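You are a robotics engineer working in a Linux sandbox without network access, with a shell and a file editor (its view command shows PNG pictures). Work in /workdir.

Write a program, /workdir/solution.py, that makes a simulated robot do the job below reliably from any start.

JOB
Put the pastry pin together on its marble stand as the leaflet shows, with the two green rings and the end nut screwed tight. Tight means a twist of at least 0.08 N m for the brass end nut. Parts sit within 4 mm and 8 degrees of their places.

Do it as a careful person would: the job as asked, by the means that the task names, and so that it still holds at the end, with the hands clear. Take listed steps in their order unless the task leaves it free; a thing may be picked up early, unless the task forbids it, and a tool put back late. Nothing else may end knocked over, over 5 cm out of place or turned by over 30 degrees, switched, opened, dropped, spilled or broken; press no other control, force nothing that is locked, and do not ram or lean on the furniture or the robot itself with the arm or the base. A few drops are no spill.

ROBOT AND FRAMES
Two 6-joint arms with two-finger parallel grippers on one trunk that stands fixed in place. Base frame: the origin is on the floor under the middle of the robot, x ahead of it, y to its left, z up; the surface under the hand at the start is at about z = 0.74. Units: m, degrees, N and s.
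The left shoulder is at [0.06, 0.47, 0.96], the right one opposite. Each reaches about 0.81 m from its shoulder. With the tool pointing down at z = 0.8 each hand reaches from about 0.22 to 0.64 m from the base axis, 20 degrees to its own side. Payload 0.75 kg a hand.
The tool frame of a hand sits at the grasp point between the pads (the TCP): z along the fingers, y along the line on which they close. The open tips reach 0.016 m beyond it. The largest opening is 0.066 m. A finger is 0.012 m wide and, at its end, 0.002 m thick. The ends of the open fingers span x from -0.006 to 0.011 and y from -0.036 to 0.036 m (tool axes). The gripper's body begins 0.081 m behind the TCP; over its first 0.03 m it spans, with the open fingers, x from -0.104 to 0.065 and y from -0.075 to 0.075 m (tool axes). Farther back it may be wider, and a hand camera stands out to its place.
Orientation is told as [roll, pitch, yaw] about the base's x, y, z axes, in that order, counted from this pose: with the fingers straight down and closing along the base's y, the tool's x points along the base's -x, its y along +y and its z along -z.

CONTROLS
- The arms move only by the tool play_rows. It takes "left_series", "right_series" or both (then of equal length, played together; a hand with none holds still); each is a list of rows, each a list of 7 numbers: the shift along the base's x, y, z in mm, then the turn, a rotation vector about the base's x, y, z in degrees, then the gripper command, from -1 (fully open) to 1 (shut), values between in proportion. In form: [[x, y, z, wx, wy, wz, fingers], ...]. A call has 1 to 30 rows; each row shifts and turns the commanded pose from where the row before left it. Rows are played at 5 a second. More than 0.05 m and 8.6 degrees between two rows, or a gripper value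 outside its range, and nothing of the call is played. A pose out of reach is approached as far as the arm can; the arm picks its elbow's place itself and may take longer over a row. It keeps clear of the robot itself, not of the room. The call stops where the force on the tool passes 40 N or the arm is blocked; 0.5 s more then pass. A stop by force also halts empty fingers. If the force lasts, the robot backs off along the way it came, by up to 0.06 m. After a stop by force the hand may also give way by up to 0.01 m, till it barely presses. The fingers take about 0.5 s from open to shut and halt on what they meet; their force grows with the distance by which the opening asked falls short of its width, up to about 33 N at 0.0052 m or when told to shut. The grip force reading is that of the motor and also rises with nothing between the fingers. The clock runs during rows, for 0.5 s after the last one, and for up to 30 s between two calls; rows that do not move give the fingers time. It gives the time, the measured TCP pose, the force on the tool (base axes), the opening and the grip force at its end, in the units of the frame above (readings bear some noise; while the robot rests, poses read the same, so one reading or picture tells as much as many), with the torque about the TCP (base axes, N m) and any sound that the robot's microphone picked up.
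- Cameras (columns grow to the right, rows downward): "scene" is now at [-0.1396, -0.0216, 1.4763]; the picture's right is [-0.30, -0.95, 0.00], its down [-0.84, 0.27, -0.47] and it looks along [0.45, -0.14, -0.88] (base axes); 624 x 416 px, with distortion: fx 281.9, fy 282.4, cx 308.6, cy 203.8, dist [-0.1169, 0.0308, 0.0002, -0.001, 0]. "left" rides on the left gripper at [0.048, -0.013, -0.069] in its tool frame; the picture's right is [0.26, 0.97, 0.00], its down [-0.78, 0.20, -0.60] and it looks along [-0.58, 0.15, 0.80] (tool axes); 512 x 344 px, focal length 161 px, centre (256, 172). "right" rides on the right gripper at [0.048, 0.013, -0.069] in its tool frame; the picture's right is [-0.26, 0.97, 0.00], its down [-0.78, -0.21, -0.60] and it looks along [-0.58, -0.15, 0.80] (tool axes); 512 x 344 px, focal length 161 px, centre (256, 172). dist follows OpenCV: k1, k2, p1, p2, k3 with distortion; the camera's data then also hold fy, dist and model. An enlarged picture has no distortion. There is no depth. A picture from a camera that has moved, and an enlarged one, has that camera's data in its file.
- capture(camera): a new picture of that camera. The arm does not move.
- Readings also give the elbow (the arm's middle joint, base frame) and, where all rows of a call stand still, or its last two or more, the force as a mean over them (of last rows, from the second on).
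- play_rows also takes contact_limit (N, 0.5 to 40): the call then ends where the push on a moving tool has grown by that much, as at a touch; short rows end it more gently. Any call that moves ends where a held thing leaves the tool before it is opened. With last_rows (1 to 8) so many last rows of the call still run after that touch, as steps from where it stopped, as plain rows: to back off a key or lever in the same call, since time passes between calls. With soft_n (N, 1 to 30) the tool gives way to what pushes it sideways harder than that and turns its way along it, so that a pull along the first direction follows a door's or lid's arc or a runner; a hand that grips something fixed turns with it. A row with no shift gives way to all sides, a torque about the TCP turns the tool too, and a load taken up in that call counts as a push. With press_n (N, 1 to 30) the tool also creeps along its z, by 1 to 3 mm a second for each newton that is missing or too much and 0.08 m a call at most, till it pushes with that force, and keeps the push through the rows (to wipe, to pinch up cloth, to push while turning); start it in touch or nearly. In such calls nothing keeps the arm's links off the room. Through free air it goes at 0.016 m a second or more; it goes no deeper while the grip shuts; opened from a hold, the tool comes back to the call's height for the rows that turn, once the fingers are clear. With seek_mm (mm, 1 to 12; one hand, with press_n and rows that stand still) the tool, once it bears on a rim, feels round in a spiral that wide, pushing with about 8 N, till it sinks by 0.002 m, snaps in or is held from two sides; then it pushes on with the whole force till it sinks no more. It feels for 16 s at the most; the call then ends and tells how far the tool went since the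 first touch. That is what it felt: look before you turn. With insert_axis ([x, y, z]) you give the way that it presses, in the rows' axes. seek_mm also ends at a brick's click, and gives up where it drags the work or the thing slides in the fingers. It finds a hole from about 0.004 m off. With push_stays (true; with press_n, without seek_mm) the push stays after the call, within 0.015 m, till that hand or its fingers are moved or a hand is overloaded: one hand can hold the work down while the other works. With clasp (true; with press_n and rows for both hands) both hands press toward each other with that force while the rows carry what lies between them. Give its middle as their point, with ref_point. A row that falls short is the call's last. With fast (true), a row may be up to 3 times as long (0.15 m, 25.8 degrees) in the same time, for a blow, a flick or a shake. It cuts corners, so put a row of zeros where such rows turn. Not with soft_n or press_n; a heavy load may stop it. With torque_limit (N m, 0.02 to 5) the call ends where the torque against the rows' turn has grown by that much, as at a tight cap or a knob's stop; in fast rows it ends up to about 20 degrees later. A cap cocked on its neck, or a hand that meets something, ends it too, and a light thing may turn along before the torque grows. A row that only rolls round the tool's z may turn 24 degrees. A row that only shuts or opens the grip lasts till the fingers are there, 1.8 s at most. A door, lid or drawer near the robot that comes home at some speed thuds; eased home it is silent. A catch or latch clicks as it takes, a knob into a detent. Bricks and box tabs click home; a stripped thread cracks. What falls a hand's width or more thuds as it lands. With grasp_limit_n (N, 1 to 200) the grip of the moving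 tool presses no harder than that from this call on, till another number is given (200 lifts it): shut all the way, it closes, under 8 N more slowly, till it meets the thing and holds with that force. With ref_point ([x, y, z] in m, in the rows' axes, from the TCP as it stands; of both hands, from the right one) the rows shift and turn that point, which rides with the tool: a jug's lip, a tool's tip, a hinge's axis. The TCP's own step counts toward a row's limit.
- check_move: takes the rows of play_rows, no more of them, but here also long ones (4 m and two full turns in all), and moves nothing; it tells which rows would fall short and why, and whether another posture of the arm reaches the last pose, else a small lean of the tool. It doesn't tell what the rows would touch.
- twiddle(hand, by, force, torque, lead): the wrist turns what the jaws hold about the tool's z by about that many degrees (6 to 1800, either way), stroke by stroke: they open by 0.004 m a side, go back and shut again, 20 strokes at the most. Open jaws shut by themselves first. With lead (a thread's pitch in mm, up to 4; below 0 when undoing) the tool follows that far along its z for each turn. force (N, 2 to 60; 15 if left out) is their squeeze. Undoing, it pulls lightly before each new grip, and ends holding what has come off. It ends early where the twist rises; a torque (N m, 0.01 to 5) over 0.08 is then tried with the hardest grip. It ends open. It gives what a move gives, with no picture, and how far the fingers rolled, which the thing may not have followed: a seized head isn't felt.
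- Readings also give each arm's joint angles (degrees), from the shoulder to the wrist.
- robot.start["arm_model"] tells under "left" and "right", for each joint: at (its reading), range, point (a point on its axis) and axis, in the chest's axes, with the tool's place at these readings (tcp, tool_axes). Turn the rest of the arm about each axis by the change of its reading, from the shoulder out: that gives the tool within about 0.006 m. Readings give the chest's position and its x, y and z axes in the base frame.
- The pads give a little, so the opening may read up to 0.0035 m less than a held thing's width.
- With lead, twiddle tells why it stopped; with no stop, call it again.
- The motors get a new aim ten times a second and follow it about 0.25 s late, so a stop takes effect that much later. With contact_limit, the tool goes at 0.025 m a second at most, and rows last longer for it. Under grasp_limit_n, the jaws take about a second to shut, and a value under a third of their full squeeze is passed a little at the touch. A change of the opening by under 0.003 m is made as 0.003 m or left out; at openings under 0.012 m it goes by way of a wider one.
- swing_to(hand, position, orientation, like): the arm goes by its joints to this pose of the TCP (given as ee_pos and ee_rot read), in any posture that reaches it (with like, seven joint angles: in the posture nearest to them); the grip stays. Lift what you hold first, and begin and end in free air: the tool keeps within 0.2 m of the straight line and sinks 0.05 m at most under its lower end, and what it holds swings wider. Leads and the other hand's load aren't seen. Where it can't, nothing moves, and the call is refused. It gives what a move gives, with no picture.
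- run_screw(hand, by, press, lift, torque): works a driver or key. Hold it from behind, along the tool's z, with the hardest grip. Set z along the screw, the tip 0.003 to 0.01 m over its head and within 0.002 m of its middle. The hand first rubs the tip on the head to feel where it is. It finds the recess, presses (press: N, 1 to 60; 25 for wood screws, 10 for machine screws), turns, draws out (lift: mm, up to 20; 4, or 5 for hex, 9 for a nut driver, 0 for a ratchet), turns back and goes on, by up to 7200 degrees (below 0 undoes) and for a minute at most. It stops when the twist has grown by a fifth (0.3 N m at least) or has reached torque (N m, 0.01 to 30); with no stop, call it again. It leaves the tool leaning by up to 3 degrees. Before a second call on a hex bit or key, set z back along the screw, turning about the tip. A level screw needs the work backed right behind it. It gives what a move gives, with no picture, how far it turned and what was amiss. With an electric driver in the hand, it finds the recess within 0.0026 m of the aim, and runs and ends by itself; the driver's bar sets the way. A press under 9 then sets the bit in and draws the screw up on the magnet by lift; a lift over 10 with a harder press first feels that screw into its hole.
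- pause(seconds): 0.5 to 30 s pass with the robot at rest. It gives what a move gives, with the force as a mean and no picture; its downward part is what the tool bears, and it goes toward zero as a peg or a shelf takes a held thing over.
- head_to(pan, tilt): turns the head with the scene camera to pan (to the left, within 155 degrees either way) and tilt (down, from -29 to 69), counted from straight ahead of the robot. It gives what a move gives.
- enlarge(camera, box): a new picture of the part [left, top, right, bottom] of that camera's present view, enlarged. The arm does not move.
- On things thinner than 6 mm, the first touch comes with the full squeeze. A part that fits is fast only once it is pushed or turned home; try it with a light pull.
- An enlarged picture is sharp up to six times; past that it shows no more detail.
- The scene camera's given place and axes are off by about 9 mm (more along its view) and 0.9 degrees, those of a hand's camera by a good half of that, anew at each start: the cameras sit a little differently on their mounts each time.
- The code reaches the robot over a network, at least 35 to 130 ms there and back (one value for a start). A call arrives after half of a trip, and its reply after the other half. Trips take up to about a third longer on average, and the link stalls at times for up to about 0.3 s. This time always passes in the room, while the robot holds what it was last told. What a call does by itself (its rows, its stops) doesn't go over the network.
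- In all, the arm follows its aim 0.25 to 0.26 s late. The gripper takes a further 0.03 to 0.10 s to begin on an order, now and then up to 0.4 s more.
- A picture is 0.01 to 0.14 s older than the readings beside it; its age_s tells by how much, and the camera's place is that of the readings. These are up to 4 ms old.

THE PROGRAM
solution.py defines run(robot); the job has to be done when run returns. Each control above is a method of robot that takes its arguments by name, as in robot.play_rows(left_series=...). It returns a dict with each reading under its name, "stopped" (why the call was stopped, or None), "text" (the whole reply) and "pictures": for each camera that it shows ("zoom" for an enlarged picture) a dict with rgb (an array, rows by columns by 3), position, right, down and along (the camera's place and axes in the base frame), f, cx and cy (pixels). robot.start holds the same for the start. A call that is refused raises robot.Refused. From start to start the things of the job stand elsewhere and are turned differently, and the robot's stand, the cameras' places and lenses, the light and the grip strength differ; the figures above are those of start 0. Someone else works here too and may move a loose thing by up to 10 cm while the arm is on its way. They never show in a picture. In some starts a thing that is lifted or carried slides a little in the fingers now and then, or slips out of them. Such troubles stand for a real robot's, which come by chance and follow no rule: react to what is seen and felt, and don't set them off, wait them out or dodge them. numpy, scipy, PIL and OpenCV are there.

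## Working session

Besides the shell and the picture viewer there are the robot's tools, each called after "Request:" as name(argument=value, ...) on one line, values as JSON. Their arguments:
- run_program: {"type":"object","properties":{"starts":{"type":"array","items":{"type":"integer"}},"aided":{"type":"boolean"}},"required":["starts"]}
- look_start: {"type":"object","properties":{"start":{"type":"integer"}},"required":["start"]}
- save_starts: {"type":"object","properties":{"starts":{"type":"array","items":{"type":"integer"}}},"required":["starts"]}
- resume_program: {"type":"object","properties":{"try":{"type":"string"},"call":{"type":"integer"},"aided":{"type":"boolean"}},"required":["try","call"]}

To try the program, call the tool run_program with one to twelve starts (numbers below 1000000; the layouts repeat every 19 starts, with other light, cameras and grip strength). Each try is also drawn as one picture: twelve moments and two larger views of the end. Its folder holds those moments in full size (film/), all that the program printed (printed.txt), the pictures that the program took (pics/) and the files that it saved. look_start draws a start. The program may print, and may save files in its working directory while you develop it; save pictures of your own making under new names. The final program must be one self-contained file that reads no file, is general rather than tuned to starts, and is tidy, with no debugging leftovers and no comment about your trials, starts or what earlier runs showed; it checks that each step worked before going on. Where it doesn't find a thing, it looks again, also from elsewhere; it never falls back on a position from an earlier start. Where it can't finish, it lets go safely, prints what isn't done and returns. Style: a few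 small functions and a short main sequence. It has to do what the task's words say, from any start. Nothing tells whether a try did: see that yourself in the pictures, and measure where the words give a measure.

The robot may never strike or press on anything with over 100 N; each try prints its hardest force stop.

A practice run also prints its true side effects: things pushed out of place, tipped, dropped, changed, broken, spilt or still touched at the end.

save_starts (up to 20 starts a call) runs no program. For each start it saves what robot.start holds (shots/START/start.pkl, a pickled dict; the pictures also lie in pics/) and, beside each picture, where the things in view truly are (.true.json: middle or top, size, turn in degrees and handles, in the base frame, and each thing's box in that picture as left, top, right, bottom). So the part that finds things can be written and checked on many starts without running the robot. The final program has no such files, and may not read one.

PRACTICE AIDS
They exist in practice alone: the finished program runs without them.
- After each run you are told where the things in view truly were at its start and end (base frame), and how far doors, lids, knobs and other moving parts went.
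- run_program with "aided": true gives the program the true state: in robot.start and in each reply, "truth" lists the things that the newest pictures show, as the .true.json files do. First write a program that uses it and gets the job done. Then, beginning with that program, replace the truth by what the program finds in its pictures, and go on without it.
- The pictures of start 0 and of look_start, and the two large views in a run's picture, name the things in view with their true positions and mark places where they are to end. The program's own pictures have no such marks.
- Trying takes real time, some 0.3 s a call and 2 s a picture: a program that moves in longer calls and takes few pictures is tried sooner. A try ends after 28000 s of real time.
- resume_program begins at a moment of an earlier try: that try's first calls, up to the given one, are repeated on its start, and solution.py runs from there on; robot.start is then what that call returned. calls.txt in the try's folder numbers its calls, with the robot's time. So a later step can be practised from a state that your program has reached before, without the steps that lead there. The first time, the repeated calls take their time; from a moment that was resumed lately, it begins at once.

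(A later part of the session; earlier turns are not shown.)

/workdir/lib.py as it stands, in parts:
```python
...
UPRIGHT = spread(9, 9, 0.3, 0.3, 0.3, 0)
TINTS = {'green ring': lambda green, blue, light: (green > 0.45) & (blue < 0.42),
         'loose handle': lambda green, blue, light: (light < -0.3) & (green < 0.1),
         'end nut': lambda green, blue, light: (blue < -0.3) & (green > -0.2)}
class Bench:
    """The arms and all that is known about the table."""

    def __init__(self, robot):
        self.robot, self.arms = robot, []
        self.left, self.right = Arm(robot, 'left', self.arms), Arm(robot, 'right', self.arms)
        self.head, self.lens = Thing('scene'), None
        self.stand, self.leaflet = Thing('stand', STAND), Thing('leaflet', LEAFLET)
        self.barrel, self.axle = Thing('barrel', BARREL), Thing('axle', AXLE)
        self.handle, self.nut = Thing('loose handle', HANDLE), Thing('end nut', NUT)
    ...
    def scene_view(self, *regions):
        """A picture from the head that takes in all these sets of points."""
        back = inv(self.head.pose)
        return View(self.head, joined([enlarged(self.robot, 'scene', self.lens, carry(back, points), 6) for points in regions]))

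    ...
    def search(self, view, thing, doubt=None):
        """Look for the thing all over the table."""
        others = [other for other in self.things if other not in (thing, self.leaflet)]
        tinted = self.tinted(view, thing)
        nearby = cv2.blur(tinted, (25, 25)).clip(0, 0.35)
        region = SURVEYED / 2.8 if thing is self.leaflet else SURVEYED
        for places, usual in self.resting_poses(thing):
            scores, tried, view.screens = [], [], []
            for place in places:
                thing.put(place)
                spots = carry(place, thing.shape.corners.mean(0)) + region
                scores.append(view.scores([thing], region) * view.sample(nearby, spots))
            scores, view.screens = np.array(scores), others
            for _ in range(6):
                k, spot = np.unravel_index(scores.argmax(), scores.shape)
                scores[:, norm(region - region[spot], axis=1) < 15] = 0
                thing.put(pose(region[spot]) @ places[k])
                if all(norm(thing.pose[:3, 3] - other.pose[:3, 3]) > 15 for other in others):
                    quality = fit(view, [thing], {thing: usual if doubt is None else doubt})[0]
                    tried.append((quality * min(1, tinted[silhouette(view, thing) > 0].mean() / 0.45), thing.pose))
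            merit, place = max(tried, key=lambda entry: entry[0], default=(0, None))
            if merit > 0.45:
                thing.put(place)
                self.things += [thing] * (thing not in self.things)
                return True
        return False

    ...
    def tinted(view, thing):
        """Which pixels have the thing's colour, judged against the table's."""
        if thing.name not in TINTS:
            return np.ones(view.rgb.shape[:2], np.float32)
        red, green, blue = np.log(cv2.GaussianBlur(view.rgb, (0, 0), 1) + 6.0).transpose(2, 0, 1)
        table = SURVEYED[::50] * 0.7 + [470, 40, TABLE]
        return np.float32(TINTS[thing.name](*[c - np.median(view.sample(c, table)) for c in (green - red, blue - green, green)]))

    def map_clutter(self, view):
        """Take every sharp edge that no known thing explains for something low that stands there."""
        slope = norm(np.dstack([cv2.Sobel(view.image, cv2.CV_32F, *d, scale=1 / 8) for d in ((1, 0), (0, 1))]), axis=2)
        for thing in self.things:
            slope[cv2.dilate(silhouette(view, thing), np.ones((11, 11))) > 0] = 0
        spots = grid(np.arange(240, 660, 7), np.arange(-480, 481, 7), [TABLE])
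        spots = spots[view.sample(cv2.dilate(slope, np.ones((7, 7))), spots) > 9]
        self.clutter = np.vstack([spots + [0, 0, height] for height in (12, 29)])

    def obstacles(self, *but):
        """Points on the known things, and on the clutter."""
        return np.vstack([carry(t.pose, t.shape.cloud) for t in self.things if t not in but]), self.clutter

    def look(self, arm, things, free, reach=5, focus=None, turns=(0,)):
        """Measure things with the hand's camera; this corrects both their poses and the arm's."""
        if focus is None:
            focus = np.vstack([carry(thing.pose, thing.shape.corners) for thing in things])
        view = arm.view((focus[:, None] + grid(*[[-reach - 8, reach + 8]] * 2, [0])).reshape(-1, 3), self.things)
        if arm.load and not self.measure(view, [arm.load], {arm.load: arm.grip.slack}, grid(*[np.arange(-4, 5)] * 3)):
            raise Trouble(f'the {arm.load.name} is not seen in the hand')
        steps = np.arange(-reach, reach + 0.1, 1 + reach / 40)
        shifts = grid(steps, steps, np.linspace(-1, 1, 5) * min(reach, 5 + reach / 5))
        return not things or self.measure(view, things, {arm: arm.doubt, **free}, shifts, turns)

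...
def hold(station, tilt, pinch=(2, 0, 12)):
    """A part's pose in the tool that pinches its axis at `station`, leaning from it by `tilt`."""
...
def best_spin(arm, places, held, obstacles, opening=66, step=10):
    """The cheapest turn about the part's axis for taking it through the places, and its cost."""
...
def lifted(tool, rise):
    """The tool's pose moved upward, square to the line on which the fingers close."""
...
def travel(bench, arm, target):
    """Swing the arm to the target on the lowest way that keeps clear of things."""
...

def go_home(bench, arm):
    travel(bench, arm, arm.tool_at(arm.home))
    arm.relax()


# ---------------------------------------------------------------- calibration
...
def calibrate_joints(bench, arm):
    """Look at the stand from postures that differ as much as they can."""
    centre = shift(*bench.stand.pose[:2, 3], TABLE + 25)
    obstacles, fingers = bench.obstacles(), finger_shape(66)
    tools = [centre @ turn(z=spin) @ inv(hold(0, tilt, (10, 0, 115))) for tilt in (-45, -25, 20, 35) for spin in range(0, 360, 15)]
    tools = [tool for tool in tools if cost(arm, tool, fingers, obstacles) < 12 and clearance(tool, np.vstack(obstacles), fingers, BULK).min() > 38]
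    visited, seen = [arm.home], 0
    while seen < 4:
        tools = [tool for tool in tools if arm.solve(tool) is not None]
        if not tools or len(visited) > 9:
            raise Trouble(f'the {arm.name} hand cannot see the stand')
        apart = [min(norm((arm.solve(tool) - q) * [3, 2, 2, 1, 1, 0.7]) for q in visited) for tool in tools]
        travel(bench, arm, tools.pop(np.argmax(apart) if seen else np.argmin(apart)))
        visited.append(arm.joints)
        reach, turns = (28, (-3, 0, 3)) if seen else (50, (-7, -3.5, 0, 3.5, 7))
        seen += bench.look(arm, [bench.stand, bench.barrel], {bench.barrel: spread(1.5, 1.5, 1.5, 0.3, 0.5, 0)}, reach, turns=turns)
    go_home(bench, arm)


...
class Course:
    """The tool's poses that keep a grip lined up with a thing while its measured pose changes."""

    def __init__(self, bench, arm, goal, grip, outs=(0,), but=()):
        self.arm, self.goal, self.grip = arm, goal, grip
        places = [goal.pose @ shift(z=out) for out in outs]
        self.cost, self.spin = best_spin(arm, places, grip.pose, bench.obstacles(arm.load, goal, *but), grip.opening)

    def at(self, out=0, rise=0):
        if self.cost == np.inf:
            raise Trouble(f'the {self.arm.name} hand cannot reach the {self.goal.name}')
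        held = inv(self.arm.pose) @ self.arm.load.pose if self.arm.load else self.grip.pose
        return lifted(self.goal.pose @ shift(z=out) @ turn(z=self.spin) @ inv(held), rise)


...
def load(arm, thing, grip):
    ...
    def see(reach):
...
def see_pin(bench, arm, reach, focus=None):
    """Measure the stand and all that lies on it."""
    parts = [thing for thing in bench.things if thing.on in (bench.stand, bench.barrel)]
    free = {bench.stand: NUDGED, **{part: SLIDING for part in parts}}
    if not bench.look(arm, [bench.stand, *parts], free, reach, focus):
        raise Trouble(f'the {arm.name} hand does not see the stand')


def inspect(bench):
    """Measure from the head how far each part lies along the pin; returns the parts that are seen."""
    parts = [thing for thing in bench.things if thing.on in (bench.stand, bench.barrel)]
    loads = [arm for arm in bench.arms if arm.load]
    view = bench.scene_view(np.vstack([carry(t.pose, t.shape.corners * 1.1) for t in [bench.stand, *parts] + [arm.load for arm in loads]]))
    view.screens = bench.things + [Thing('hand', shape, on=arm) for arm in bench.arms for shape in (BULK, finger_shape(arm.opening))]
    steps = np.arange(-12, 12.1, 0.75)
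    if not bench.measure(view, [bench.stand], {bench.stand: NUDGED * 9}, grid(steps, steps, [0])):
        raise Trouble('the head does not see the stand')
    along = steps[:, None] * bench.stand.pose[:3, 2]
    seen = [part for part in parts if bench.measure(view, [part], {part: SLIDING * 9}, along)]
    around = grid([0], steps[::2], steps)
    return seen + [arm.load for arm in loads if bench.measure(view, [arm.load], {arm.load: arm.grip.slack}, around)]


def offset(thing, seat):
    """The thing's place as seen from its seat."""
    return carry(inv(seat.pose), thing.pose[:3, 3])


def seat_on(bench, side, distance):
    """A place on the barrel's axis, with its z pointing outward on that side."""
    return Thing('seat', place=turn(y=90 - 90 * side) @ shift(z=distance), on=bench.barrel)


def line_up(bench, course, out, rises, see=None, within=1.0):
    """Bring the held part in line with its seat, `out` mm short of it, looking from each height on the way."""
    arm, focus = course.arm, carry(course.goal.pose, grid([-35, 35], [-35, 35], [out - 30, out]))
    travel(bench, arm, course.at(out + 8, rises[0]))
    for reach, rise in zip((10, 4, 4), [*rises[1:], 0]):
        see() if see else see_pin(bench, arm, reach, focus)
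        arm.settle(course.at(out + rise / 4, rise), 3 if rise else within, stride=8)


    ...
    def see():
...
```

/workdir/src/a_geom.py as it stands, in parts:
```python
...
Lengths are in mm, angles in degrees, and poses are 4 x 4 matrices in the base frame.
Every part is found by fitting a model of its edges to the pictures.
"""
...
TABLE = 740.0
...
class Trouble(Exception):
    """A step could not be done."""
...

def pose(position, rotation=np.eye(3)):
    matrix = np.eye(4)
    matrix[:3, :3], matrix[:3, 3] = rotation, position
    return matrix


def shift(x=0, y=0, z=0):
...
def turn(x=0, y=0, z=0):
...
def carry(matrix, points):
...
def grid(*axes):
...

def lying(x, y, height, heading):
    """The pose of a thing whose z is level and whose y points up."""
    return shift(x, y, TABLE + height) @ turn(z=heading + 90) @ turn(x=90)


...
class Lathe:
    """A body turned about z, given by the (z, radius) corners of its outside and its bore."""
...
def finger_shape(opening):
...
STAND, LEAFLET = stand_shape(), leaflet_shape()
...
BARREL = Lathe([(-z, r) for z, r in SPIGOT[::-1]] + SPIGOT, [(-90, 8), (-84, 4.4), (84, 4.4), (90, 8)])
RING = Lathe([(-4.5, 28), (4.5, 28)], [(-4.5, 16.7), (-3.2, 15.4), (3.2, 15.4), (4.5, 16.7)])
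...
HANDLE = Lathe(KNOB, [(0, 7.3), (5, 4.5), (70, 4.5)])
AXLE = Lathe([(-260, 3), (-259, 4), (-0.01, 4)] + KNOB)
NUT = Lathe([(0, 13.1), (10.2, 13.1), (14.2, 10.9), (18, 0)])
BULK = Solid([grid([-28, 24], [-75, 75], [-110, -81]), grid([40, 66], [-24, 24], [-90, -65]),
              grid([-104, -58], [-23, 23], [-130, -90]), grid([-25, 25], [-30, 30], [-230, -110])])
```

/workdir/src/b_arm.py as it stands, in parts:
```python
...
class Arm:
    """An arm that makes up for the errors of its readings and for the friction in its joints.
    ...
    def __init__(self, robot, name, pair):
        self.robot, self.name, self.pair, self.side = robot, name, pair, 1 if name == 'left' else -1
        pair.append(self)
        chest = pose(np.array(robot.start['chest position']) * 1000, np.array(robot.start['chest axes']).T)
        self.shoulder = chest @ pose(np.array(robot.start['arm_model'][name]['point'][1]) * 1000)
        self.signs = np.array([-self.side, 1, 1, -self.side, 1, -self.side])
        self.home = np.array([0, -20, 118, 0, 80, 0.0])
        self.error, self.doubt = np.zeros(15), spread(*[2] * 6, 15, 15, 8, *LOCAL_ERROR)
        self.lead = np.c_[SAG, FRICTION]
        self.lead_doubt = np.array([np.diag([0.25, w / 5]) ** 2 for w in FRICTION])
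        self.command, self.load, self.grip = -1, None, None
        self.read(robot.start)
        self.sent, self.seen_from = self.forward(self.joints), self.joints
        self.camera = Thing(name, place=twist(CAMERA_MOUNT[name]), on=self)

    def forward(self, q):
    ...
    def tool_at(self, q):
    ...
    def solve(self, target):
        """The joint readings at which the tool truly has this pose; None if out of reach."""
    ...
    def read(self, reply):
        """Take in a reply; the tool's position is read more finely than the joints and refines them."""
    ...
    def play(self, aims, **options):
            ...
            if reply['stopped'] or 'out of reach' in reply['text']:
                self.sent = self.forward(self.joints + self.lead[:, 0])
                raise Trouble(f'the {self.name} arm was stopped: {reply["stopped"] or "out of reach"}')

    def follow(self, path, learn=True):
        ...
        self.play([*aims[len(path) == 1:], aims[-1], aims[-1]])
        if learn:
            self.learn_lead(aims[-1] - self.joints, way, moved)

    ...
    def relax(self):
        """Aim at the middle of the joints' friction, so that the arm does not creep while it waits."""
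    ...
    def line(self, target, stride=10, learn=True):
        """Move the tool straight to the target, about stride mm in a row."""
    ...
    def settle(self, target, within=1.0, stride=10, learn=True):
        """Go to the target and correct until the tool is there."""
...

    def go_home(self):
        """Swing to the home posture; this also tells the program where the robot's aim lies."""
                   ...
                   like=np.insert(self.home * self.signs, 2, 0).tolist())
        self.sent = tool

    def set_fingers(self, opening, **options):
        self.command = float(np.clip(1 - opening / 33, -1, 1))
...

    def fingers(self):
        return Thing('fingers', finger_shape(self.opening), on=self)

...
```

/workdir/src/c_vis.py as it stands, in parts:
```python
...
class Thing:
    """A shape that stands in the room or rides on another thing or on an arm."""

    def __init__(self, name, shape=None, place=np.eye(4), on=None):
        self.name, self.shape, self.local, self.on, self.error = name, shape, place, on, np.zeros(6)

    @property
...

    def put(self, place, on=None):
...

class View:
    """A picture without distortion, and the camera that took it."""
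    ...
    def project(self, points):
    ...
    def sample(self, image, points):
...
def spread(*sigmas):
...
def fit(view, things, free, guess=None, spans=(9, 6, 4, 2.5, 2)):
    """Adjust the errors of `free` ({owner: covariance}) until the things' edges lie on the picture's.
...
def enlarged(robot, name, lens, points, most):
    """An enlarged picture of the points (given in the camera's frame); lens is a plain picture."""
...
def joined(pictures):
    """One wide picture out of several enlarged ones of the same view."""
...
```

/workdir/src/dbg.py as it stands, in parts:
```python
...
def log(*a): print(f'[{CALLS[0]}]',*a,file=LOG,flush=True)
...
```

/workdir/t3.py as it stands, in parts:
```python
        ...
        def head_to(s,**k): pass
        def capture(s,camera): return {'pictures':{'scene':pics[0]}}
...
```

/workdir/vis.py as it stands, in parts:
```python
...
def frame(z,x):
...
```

View /workdir/v/a.png

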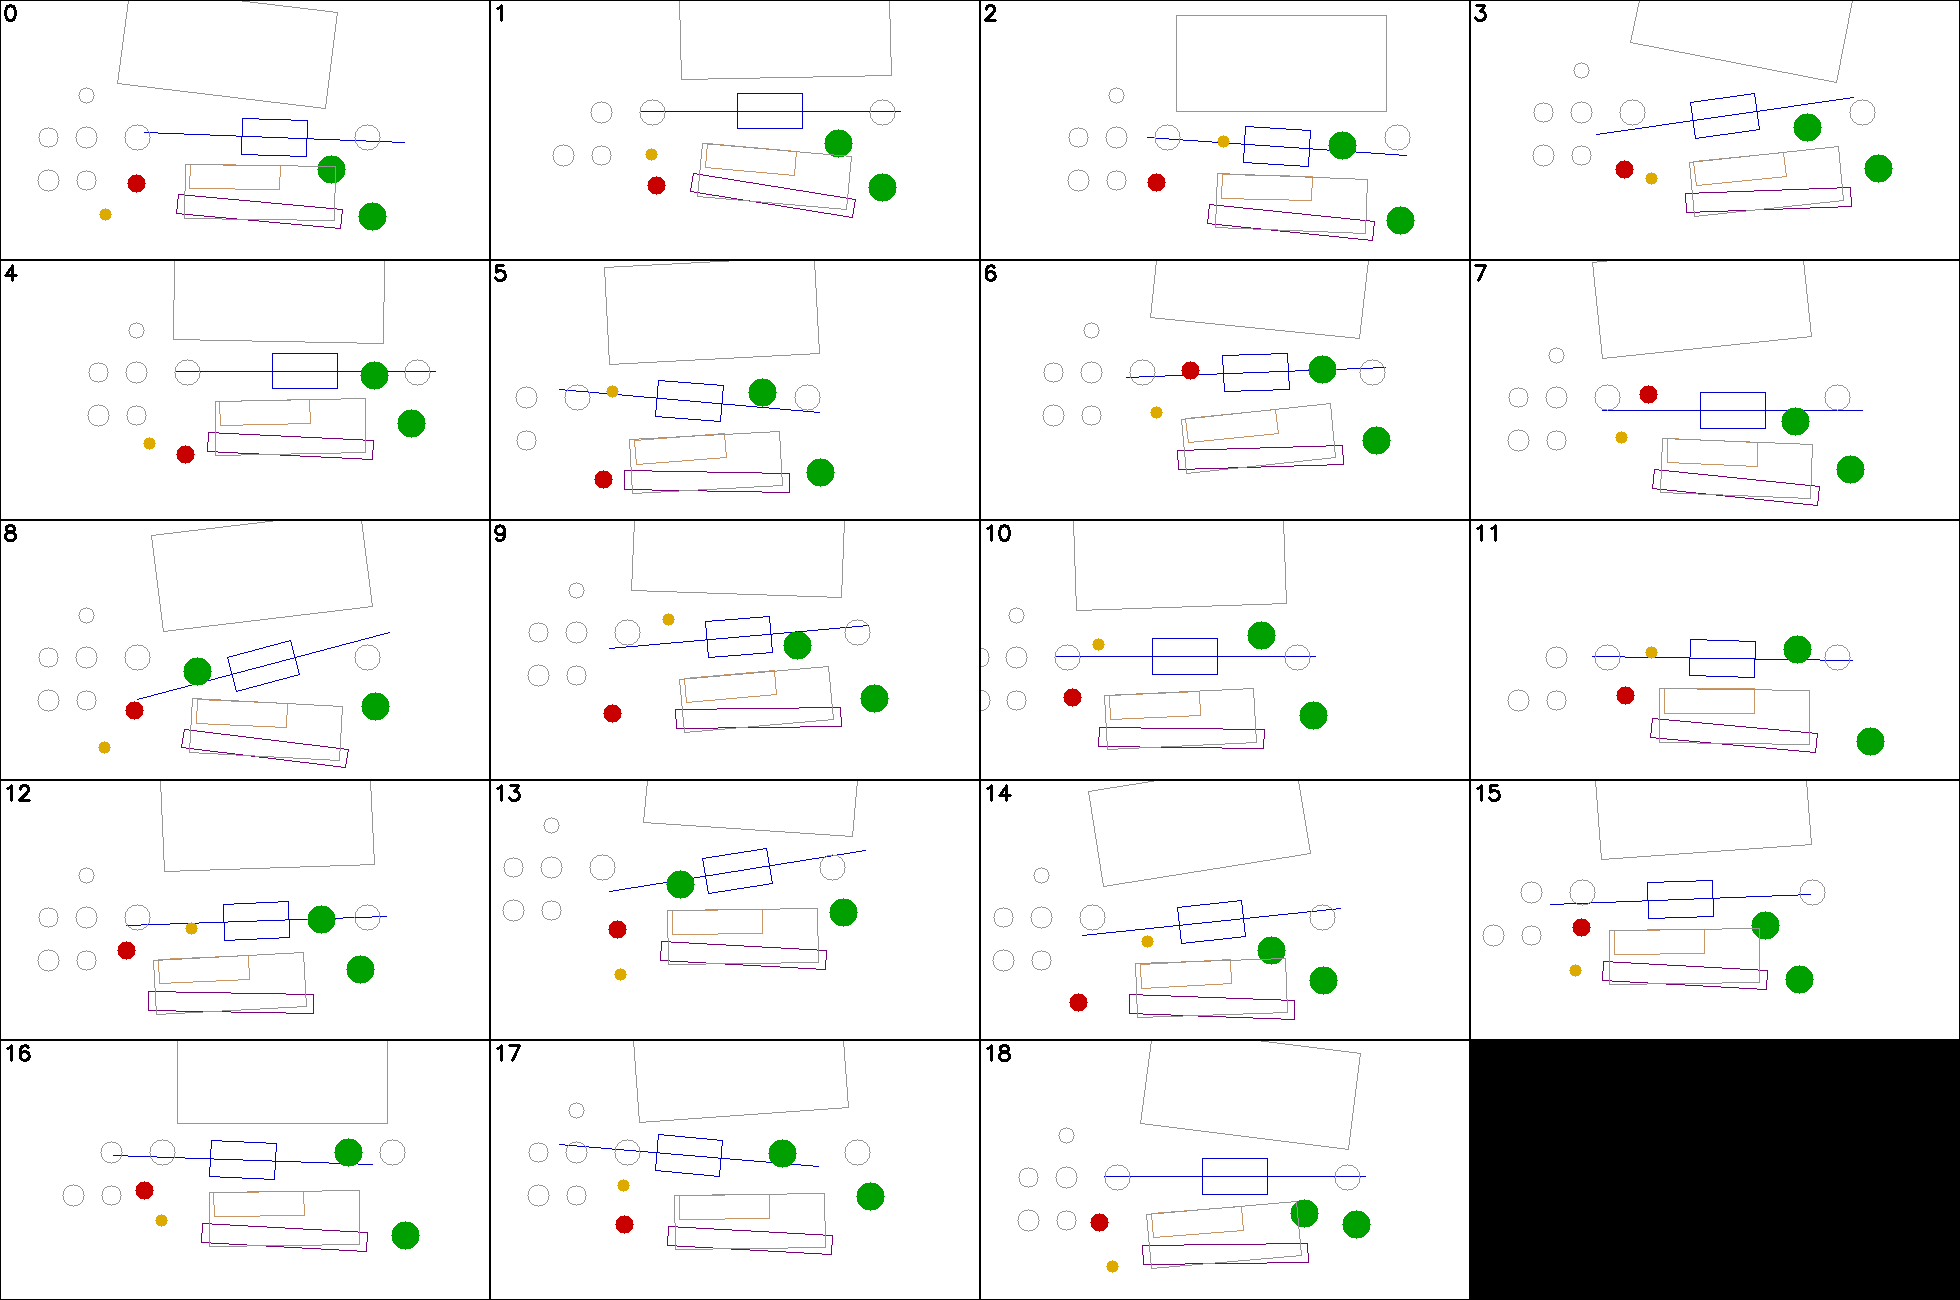

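```bash
cd /workdir && cp -r src src_v1 && python3 - <<'E'
p='src/a_geom.py'; s=open(p).read()
s=s.replace('''def lying(x, y''','''def pivots(frame, angles):
    """The moves that turn things about the y of this frame."""
    return [frame @ turn(y=angle) @ inv(frame) for angle in angles]


def lying(x, y''')
s=s.replace("NUT = Lathe([(0, 13.1), (10.2, 13.1), (14.2, 10.9), (18, 0)])","NUT = Lathe([(0, 13.1), (10.2, 13.1), (14.2, 10.9), (18, 0)], [(0, 5.5), (1.2, 4.3), (12, 4.3), (12.1, 0)])")
open(p,'w').write(s)

p='src/b_arm.py'; s=open(p).read()
s=s.replace("""        self.command, self.load, self.grip = -1, None, None
""","""        self.command, self.load, self.grip, self.way_back = -1, None, None, None
        self.calibrated = self.aim_known = False
""")
s=s.replace("""                self.sent = self.forward(self.joints + self.lead[:, 0])
""","""                self.sent, self.aim_known = self.forward(self.joints + self.lead[:, 0]), False
""")
s=s.replace("        if learn:\n","        if learn and self.aim_known:\n")
s=s.replace("""    def go_home(self):""","""    def swing_home(self):""")
s=s.replace("""        self.sent = tool

""","""        self.sent, self.aim_known = tool, True

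""")
s=s.replace("""    def fingers(self):""","""    def holds(self):
        return self.command == 1 and -5 < self.opening - self.grip.width < 2.5

    def fingers(self):""")
open(p,'w').write(s)
E
cat > src/d_bench.py <<'E'


# ---------------------------------------------------------------- what stands where

AXIS_HEIGHT = 49.9
SURVEYED = grid(np.arange(-210, 211, 3), np.arange(-450, 451, 3), [0])
LEVEL = spread(9, 0.5, 9, 0.3, 3, 0)
UPRIGHT = spread(9, 9, 0.3, 0.3, 0.3, 0)
FALLEN = spread(9, 3, 9, 3, 5, 0)
SLIDING = spread(0.4, 0.4, 1, 0.25, 0.25, 0)
NUDGED = spread(1, 0, 1, 0, 0.5, 0)
TINTS = {'green ring': lambda green, blue, light: (green > 0.45) & (blue < 0.42),
         'loose handle': lambda green, blue, light: (light < -0.3) & (green < 0.1),
         'end nut': lambda green, blue, light: (blue < -0.3) & (green > -0.2)}


class Bench:
    """The arms and all that is known about the table."""

    def __init__(self, robot):
        self.robot, self.arms = robot, []
        self.left, self.right = Arm(robot, 'left', self.arms), Arm(robot, 'right', self.arms)
        self.neck = Thing('neck')
        self.head, self.lens = Thing('scene', on=self.neck), None
        self.stand, self.leaflet = Thing('stand', STAND), Thing('leaflet', LEAFLET)
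        self.cradle = Thing('stand', place=shift(y=AXIS_HEIGHT), on=self.stand)
        self.barrel, self.axle = Thing('barrel', BARREL), Thing('axle', AXLE)
        self.handle, self.nut = Thing('loose handle', HANDLE), Thing('end nut', NUT)
        self.rings = [Thing('green ring', RING), Thing('green ring', RING)]
        self.parts = [self.barrel, self.axle, self.handle, self.nut, *self.rings]
        self.things, self.clutter, self.twist = [], np.zeros((0, 3)), 0

    def mounted(self):
        return [part for part in self.parts if part.on in (self.stand, self.barrel)]

    def seat(self, side, distance):
        """A place on the barrel's axis, with its z pointing outward on that side."""
        return Thing('pin', place=turn(y=90 - 90 * side) @ shift(z=distance), on=self.barrel)

    def obstacles(self, *but):
        """Points on the known things, and on the clutter."""
        return np.vstack([carry(t.pose, t.shape.cloud) for t in self.things if t not in but]), self.clutter

    def turn_head(self, tilt):
        self.robot.head_to(pan=0, tilt=tilt)
        self.lens = picture = self.robot.capture(camera='scene')['pictures']['scene']
        axes = Rotation.from_matrix(np.c_[picture['right'], picture['down'], picture['along']])
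        self.neck.put(pose(np.array(picture['position']) * 1000, axes.as_matrix()))

    def scene_view(self, *regions):
        """A picture from the head that takes in all these sets of points."""
        back = inv(self.head.pose)
        return View(self.head, joined([enlarged(self.robot, 'scene', self.lens, carry(back, points), 6) for points in regions]))

    def table_view(self):
        return self.scene_view(*[grid([260, 640], span, [TABLE, TABLE + 60]) for span in ([-440, 20], [-20, 440])])

    def survey(self):
        """Find the large things from the head; they also set the camera's pose right."""
        view, self.things = self.table_view(), []
        found = self.search(view, self.stand, spread(9, 14, 9, 0, 3, 0))
        level = shift(z=TABLE - self.stand.pose[2, 3])
        self.stand.put(level @ self.stand.pose)
        self.head.put((level if found else np.eye(4)) @ self.head.pose, self.neck)
        if not (found and self.search(view, self.barrel) and self.search(view, self.axle)):
            self.things = []
            raise Trouble('the stand, the barrel or the axle is not found')
        fit(view, self.things, {self.head: spread(9, 9, 9, 0.9, 0.9, 0.9), self.stand: spread(9, 0, 9, 0, 3, 0),
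                                self.barrel: LEVEL, self.axle: LEVEL})
        self.search(view, self.leaflet)

    def refresh(self):
        """See whether all is still where it was; look for what is not, with the hands' cameras too."""
        view, steps = self.table_view(), np.arange(-6, 6.1, 1.5)
        for thing in [self.stand, *self.parts]:
            if thing.on is None:
                view.screens, doubt = self.things, NUDGED * 9 if thing is self.stand else thing.doubt
                if thing not in self.things or not self.measure(view, [thing], {thing: doubt}, grid(steps, steps, [0]), least=0.6):
                    self.find(view, thing)
        if self.mounted():
            for part in set(self.mounted()) - set(self.inspect()):
                self.find(view, part)
        self.map_clutter(view)

    def find(self, view, thing):
        table = SURVEYED[::50] + [450, 0, TABLE]
        if not (self.search(view, thing) or any(self.search(arm.view(table), thing) for arm in self.arms)):
            raise Trouble(f'the {thing.name} is not found')

    def resting_poses(self, thing):
        """The ways in which the thing may rest, the usual one first, with how each may vary."""
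        across, around = range(63, 118, 3), range(0, 360, 4)
        if thing is self.stand:
            return [([lying(450, 0, 0, h) for h in across], LEVEL)]
        if thing is self.leaflet:
            return [([lying(*self.stand.pose[:2, 3] + [110, 0], 0, h) for h in across], LEVEL)]
        if thing is self.barrel:
            return [([lying(450, 0, 41, h) for h in across], LEVEL), ([lying(450, 0, 26, h) for h in around[:45]], FALLEN)]
        if thing is self.axle:
            return [([lying(450, 0, 26, h - 180) @ shift(z=95) for h in across], LEVEL),
                    ([lying(450, 0, 15, h) @ turn(x=-3.3) @ shift(z=95) for h in around], FALLEN)]
        (bottom, radius), top = thing.shape.outer[0], thing.shape.outer[-1, 0]
        ways = [([shift(450, 0, TABLE - bottom)], UPRIGHT)]
        if thing in self.rings:
            return ways + [([lying(450, 0, 12, h) @ turn(x=-lean) for h in around[::10] for lean in (55, 70, 82)], spread(5, 5, 4, 8, 8, 0))]
        return ways + [([lying(450, 0, radius, h) @ turn(x=5.5 * (thing is self.handle)) for h in around[::3]], FALLEN),
                       ([shift(450, 0, TABLE + top) @ turn(x=180)], UPRIGHT)]

    def search(self, view, thing, doubt=None):
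        """Look for the thing all over the table."""
        others = [other for other in self.things if other not in (thing, self.leaflet)]
        tinted, before, tried = self.tinted(view, thing), (thing.pose, thing.on), [(0.45, None, None)]
        nearby = cv2.blur(tinted, (25, 25)).clip(0, 0.35)
        region = SURVEYED / 3 if thing is self.leaflet else SURVEYED
        for rank, (places, usual) in enumerate(self.resting_poses(thing)):
            scores, view.screens = [], []
            for place in places:
                thing.put(place)
                spots = carry(place, thing.shape.corners.mean(0)) + region
                scores.append(view.scores([thing], region) * view.sample(nearby, spots))
            scores, view.screens = np.array(scores), others
            for _ in range(6):
                k, spot = np.unravel_index(scores.argmax(), scores.shape)
                scores[:, norm(region - region[spot], axis=1) < 15] = 0
                thing.put(pose(region[spot]) @ places[k])
                if all(norm(thing.pose[:3, 3] - other.pose[:3, 3]) > 15 for other in others):
                    quality = fit(view, [thing], {thing: usual if doubt is None else doubt})[0]
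                    quality *= min(1, np.median(tinted[silhouette(view, thing) > 0].mean()) / 0.45)
                    tried.append((quality - 0.05 * (rank > 0), thing.pose, usual))
            merit, place, usual = max(tried, key=lambda entry: entry[0])
            if merit > 0.72:
                break
        if place is None:
            thing.put(*before)
            return False
        thing.put(place)
        thing.doubt = usual
        self.things += [thing] * (thing not in self.things)
        return True

    @staticmethod
    def tinted(view, thing):
        """Which pixels have the thing's colour, judged against the table's."""
        if thing.name not in TINTS:
            return np.ones(view.rgb.shape[:2], np.float32)
        red, green, blue = np.log(cv2.GaussianBlur(view.rgb, (0, 0), 1) + 6.0).transpose(2, 0, 1)
        table = SURVEYED[::50] * 0.65 + [470, 40, TABLE]
        return np.float32(TINTS[thing.name](*[c - np.median(view.sample(c, table)) for c in (green - red, blue - green, green)]))

    def map_clutter(self, view):
        """Take every sharp edge that no known thing explains for something low that stands there."""
        slope = norm(np.dstack([cv2.Sobel(view.image, cv2.CV_32F, *d, scale=1 / 8) for d in ((1, 0), (0, 1))]), axis=2)
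        for thing in self.things:
            slope[cv2.dilate(silhouette(view, thing), np.ones((11, 11))) > 0] = 0
        spots = grid(np.arange(240, 660, 7), np.arange(-480, 481, 7), [TABLE])
        spots = spots[view.sample(cv2.dilate(slope, np.ones((7, 7))), spots) > 9]
        self.clutter = np.vstack([spots + [0, 0, height] for height in (12, 29)])

    def inspect(self):
        """Measure from the head how far each part lies along the pin; returns the parts that are seen."""
        parts, carriers = self.mounted(), [arm for arm in self.arms if arm.load]
        shown = [self.stand, *parts] + [arm.load for arm in carriers]
        view = self.scene_view(np.vstack([carry(t.pose, t.shape.corners * 1.1) for t in shown]))
        hands = [Thing('hand', shape, on=arm) for arm in self.arms for shape in (BULK, finger_shape(arm.opening))]
        view.screens, steps = self.things + hands, np.arange(-12, 12.1, 0.75)
        if not self.measure(view, [self.stand], {self.stand: NUDGED * 9}, grid(steps, steps, [0])):
            raise Trouble('the head does not see the stand')
        along = steps[:, None] * self.stand.pose[:3, 2]
        seen = [part for part in parts if self.measure(view, [part], {part: SLIDING * 9}, along)]
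        return seen + [arm.load for arm in carriers if self.see_load(view, arm, 10)]

    def look(self, arm, things, free, reach=5, focus=None, turns=(0,)):
        """Measure things with the hand's camera; this corrects both their poses and the arm's."""
        if focus is None:
            focus = np.vstack([carry(thing.pose, thing.shape.corners) for thing in things])
        view = arm.view((focus[:, None] + grid(*[[-reach - 8, reach + 8]] * 2, [0])).reshape(-1, 3), self.things)
        if arm.load and not (self.see_load(view, arm, 3, least=0.7) or self.see_load(view, arm, 10)):
            raise Trouble(f'the {arm.load.name} is not seen in the hand')
        steps = np.arange(-reach, reach + 0.1, 1 + reach / 40)
        shifts = grid(steps, steps, np.linspace(-1, 1, 5) * min(reach, 5 + reach / 5))
        return self.measure(view, things, {arm: arm.doubt, **free}, shifts, pivots(pose(things[0].pose[:3, 3]) @ turn(x=90), turns))

    def see_load(self, view, arm, reach, least=0.45):
        """Measure how the load has slid and swung between the fingers."""
        steps, length = np.arange(-reach, reach + 0.1), np.ptp(arm.load.shape.corners, axis=0).max()
        shifts = grid(steps, [-1, 0, 1], steps) @ arm.pose[:3, :3].T
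        moves = pivots(arm.pose @ shift(z=arm.grip.depth), steps * min(2.5, 330 / length))
        return self.measure(view, [arm.load], {arm.load: arm.grip.slack * (reach / 3)}, shifts, moves, least)

    @staticmethod
    def measure(view, things, free, shifts, moves=(np.eye(4),), least=0.45):
        """Search the shifts after each of the moves, fit from the best, and keep the result if it is good."""
        before, eye, found = {owner: owner.error for owner in free}, view.camera, []
        for move in moves:
            view.camera = Thing('trial', place=inv(move) @ eye.pose)
            scores = view.scores(things, shifts @ move[:3, :3])
            found.append((scores.max(), pose(shifts[scores.argmax()]) @ move))
        view.camera = eye
        quality, doubt = fit(view, things, free, max(found, key=lambda entry: entry[0])[1])
        for owner in free:
            if quality < least:
                owner.error = before[owner]
            elif isinstance(owner, Arm):
                owner.doubt = doubt[:15, :15]
            else:
                owner.put(owner.pose, owner.on)
        return quality >= least


def offset(thing, seat):
    """The thing's place as seen from its seat."""
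    return carry(inv(seat.pose), thing.pose[:3, 3])


def silhouette(view, thing):
    mask = np.zeros(view.rgb.shape[:2], np.uint8)
    corners = view.project(carry(thing.pose, thing.shape.corners)).clip(0, view.size - 1).astype(np.int32)
    return cv2.fillConvexPoly(mask, cv2.convexHull(corners), 1)
E
sed -i 's/np.median(tinted\[silhouette(view, thing) > 0\].mean())/tinted[silhouette(view, thing) > 0].mean()/' src/d_bench.py
sed -n '/^# -* planning/,$p' src_v1/d_bench.py | sed '1i\\n' >> src/d_bench.py
python3 - <<'E'
p='/workdir/src/d_bench.py'; s=open(p).read()
s=s.replace('''def go_home(bench, arm):
    travel(bench, arm, arm.tool_at(arm.home))
    arm.relax()
''','''def go_home(bench, arm):
    if norm(arm.joints - arm.home) > 5:
        travel(bench, arm, arm.tool_at(arm.home))
        arm.swing_home()
''')
s=s.replace('''reach, turns=turns)
    go_home(bench, arm)''','''reach, turns=turns)
    arm.calibrated = True''')
open(p,'w').write(s)
p='/workdir/src/c_vis.py'; s=open(p).read()
s=s.replace('''    """A shape that stands in the room or rides on another thing or on an arm."""
''','''    """A shape that stands in the room or rides on another thing or on an arm.

    `doubt` tells in which ways its pose may vary as it rests.
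    """
''')
s=s.replace('''        self.name, self.shape, self.local, self.on, self.error = name, shape, place, on, np.zeros(6)
''','''        self.name, self.shape, self.local, self.on = name, shape, place, on
        self.error, self.doubt = np.zeros(6), None
''')
open(p,'w').write(s)
E
cat > src/e_task.py <<'E'


# ---------------------------------------------------------------- handling

class Grip:
    """A way to hold a part that is `width` wide at `station`; `penalty` counts against choosing it."""

    def __init__(self, station, tilt, depth, width, opening, penalty=0):
        self.pose = hold(station, tilt, (3, 0, depth))
        self.depth, self.width, self.opening, self.penalty = depth, width, opening, penalty
        lever = np.eye(6)
        lever[0, 4], lever[1, 3] = np.radians([-station, station])
        self.slack = lever @ spread(2, 0.6, 2, 0.5, 3, 0) @ lever.T


BARREL_GRIPS = [Grip(0, tilt, 5, 48, 66) for tilt in (72, 90, 108, -72, -90, -108)]
RING_GRIP = Grip(2.6, 30, 12, 56, 66)
ROD_GRIPS = [Grip(-28, tilt, 5, 8, 34, abs(tilt - 90) / 5) for tilt in (90, 70, 110, -90)]
HANDLE_GRIPS = [Grip(56, 50, 8, 25, 50)] + [Grip(40, tilt, 8, 25, 50, 15) for tilt in (50, 70, 90, 110)]
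NUT_GRIPS = [Grip(6.3, 35, 12, 26, 48)] + [Grip(6.3, tilt, 12, 26, 48, 10) for tilt in (15, 60, 85)]
TURNING_GRIPS = [Grip(50, tilt, 8, 25, 40) for tilt in (80, 65, 95, 50)]
BACKSTOP = Grip(0, 50, 15.5, 0, 40)
RING_SEAT, FLANGE_SEAT, NUT_SEAT, ROD_LENGTH = 84.5, 90, 160, 260


class Course:
    """The tool's poses that keep a grip lined up with a thing while its measured pose changes."""

    def __init__(self, bench, arm, goal, grip, outs=(0,), part=None):
        self.arm, self.goal, self.grip = arm, goal, grip
        places = [goal.pose @ shift(z=out) for out in outs]
        obstacles = bench.obstacles(arm.load, goal, part, *(bench.mounted() if goal.on else ()))
        self.cost, self.spin = best_spin(arm, places, grip.pose, obstacles, grip.opening)
        self.cost += grip.penalty

    def at(self, out=0, rise=0):
        if self.cost == np.inf:
            raise Trouble(f'the {self.arm.name} hand cannot reach the {self.goal.name}')
        held = inv(self.arm.pose) @ self.arm.load.pose if self.arm.load else self.grip.pose
        return lifted(self.goal.pose @ shift(z=out) @ turn(z=self.spin) @ inv(held), rise)


def easiest(courses):
    return min(courses, key=lambda course: course.cost)


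def see_pin(bench, arm, reach, focus=None):
    """Measure the stand and all that lies on it with the hand's camera."""
    free = {bench.stand: NUDGED, **{part: SLIDING for part in bench.mounted()}}
    if not bench.look(arm, list(free), free, reach, focus):
        raise Trouble(f'the {arm.name} hand does not see the stand')


def shut(arm, grip, part):
    arm.grip = grip
    arm.set_fingers(0)
    if not arm.holds():
        raise Trouble(f'the {arm.name} hand has not got the {part.name}')


def grasp(bench, course):
    """Bring the open fingers round a part from above, looking at it on the way, and shut them."""
    arm, part = course.arm, course.goal
    arm.set_fingers(course.grip.opening)
    travel(bench, arm, course.at(rise=50))
    for reach, rise, within in ((20, 22, 3), (5, 0, 1.3)):
        if part.on:
            see_pin(bench, arm, reach / 2)
        elif not bench.look(arm, [part], {part: part.doubt}, reach):
            raise Trouble(f'the {part.name} is not where it was')
        arm.settle(course.at(rise=rise), within, stride=7)
    shut(arm, course.grip, part)


def take_up(arm, part):
    part.put(arm.pose @ arm.grip.pose, arm)
    arm.load = part


def pick(bench, course):
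    grasp(bench, course)
    take_up(course.arm, course.goal)
    course.arm.line(pose([0, 0, 40]) @ course.arm.pose, stride=8)


def fetch(bench, part, arms, grips, seat, outs):
    """Have the part in hand, held so that it can go to its seat; returns its course there."""
    if part.on in bench.arms:
        return Course(bench, part.on, seat, part.on.grip, outs)
    ways = [(Course(bench, arm, part, grip), Course(bench, arm, seat, grip, outs, part)) for arm in arms for grip in grips]
    there, onward = min(ways, key=lambda way: way[0].cost + way[1].cost)
    onward.at()
    pick(bench, there)
    return onward


def leave_on(arm, support):
    """From now on the load is borne by this thing, or by the table if there is none."""
    arm.load.put(arm.load.pose, support)
    arm.load = arm.way_back = None


def open_hand(arm):
    arm.relax()
    arm.set_fingers(arm.grip.opening)


def line_up(bench, course, out, rises, see=None, within=1.0):
    """Bring the held part in line with its seat, `out` mm short of it, looking from each height on the way."""
    arm, focus = course.arm, carry(course.goal.pose, grid([-35, 35], [-35, 35], [out - 30, out]))
    travel(bench, arm, course.at(out + 8, rises[0]))
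    for reach, rise in zip((10, 4, 4), [*rises[1:], 0]):
        see() if see else see_pin(bench, arm, reach, focus)
        arm.settle(course.at(out + rise / 4, rise), 3 if rise else within, stride=8)
    arm.way_back = arm.pose


def check_seated(bench, part, seat, within):
    if part not in bench.inspect() or offset(part, seat)[2] > within or norm(offset(part, seat)[:2]) > 6:
        raise Trouble(f'the {part.name} has not gone onto its seat')


def withdraw(bench, arm):
    """Bring the hand home. It keeps a load that is free of the pin, and lets go of all else."""
    if arm.load and not arm.holds():
        leave_on(arm, None)
    if arm.command == 1 and not arm.load:
        open_hand(arm)
    target, arm.way_back = arm.way_back, None
    if target is not None:
        arm.line(target, stride=6, learn=False)
    if arm.pose[2, 3] < TABLE + 90 and arm.solve(lifted(arm.pose, 50)) is not None:
        arm.line(lifted(arm.pose, 50))
    go_home(bench, arm)


def put_down(bench, arm):
    """Set the load on a free spot of the table, out of the pin's way."""
    part, obstacles = arm.load, np.vstack(bench.obstacles(arm.load))[:, :2]
    spots = [(place, doubt) for places, doubt in bench.resting_poses(part)[part in (bench.barrel, bench.axle):] for place in places[::8]]
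    courses = []
    for (place, doubt), (x, y) in product(spots, grid(np.arange(-160, 61, 20), np.arange(60, 381, 20) * arm.side)):
        spot = Thing('table', part.shape, shift(x, y) @ place)
        room = cKDTree(obstacles).query(carry(spot.pose, part.shape.cloud)[:, :2])[0].min()
        if room > 25 and not in_the_way(bench, spot, 15):
            spot.doubt = doubt
            courses.append((room, spot))
    course = easiest(Course(bench, arm, spot, arm.grip) for _, spot in sorted(courses, key=lambda entry: -entry[0])[:12])
    travel(bench, arm, course.at(rise=40))
    arm.settle(course.at(rise=4), within=2, stride=6)
    arm.line(course.at(rise=-1.5), stride=2, learn=False)
    part.doubt = course.goal.doubt
    leave_on(arm, None)
    open_hand(arm)
E
echo
```

```text
(no output)
```

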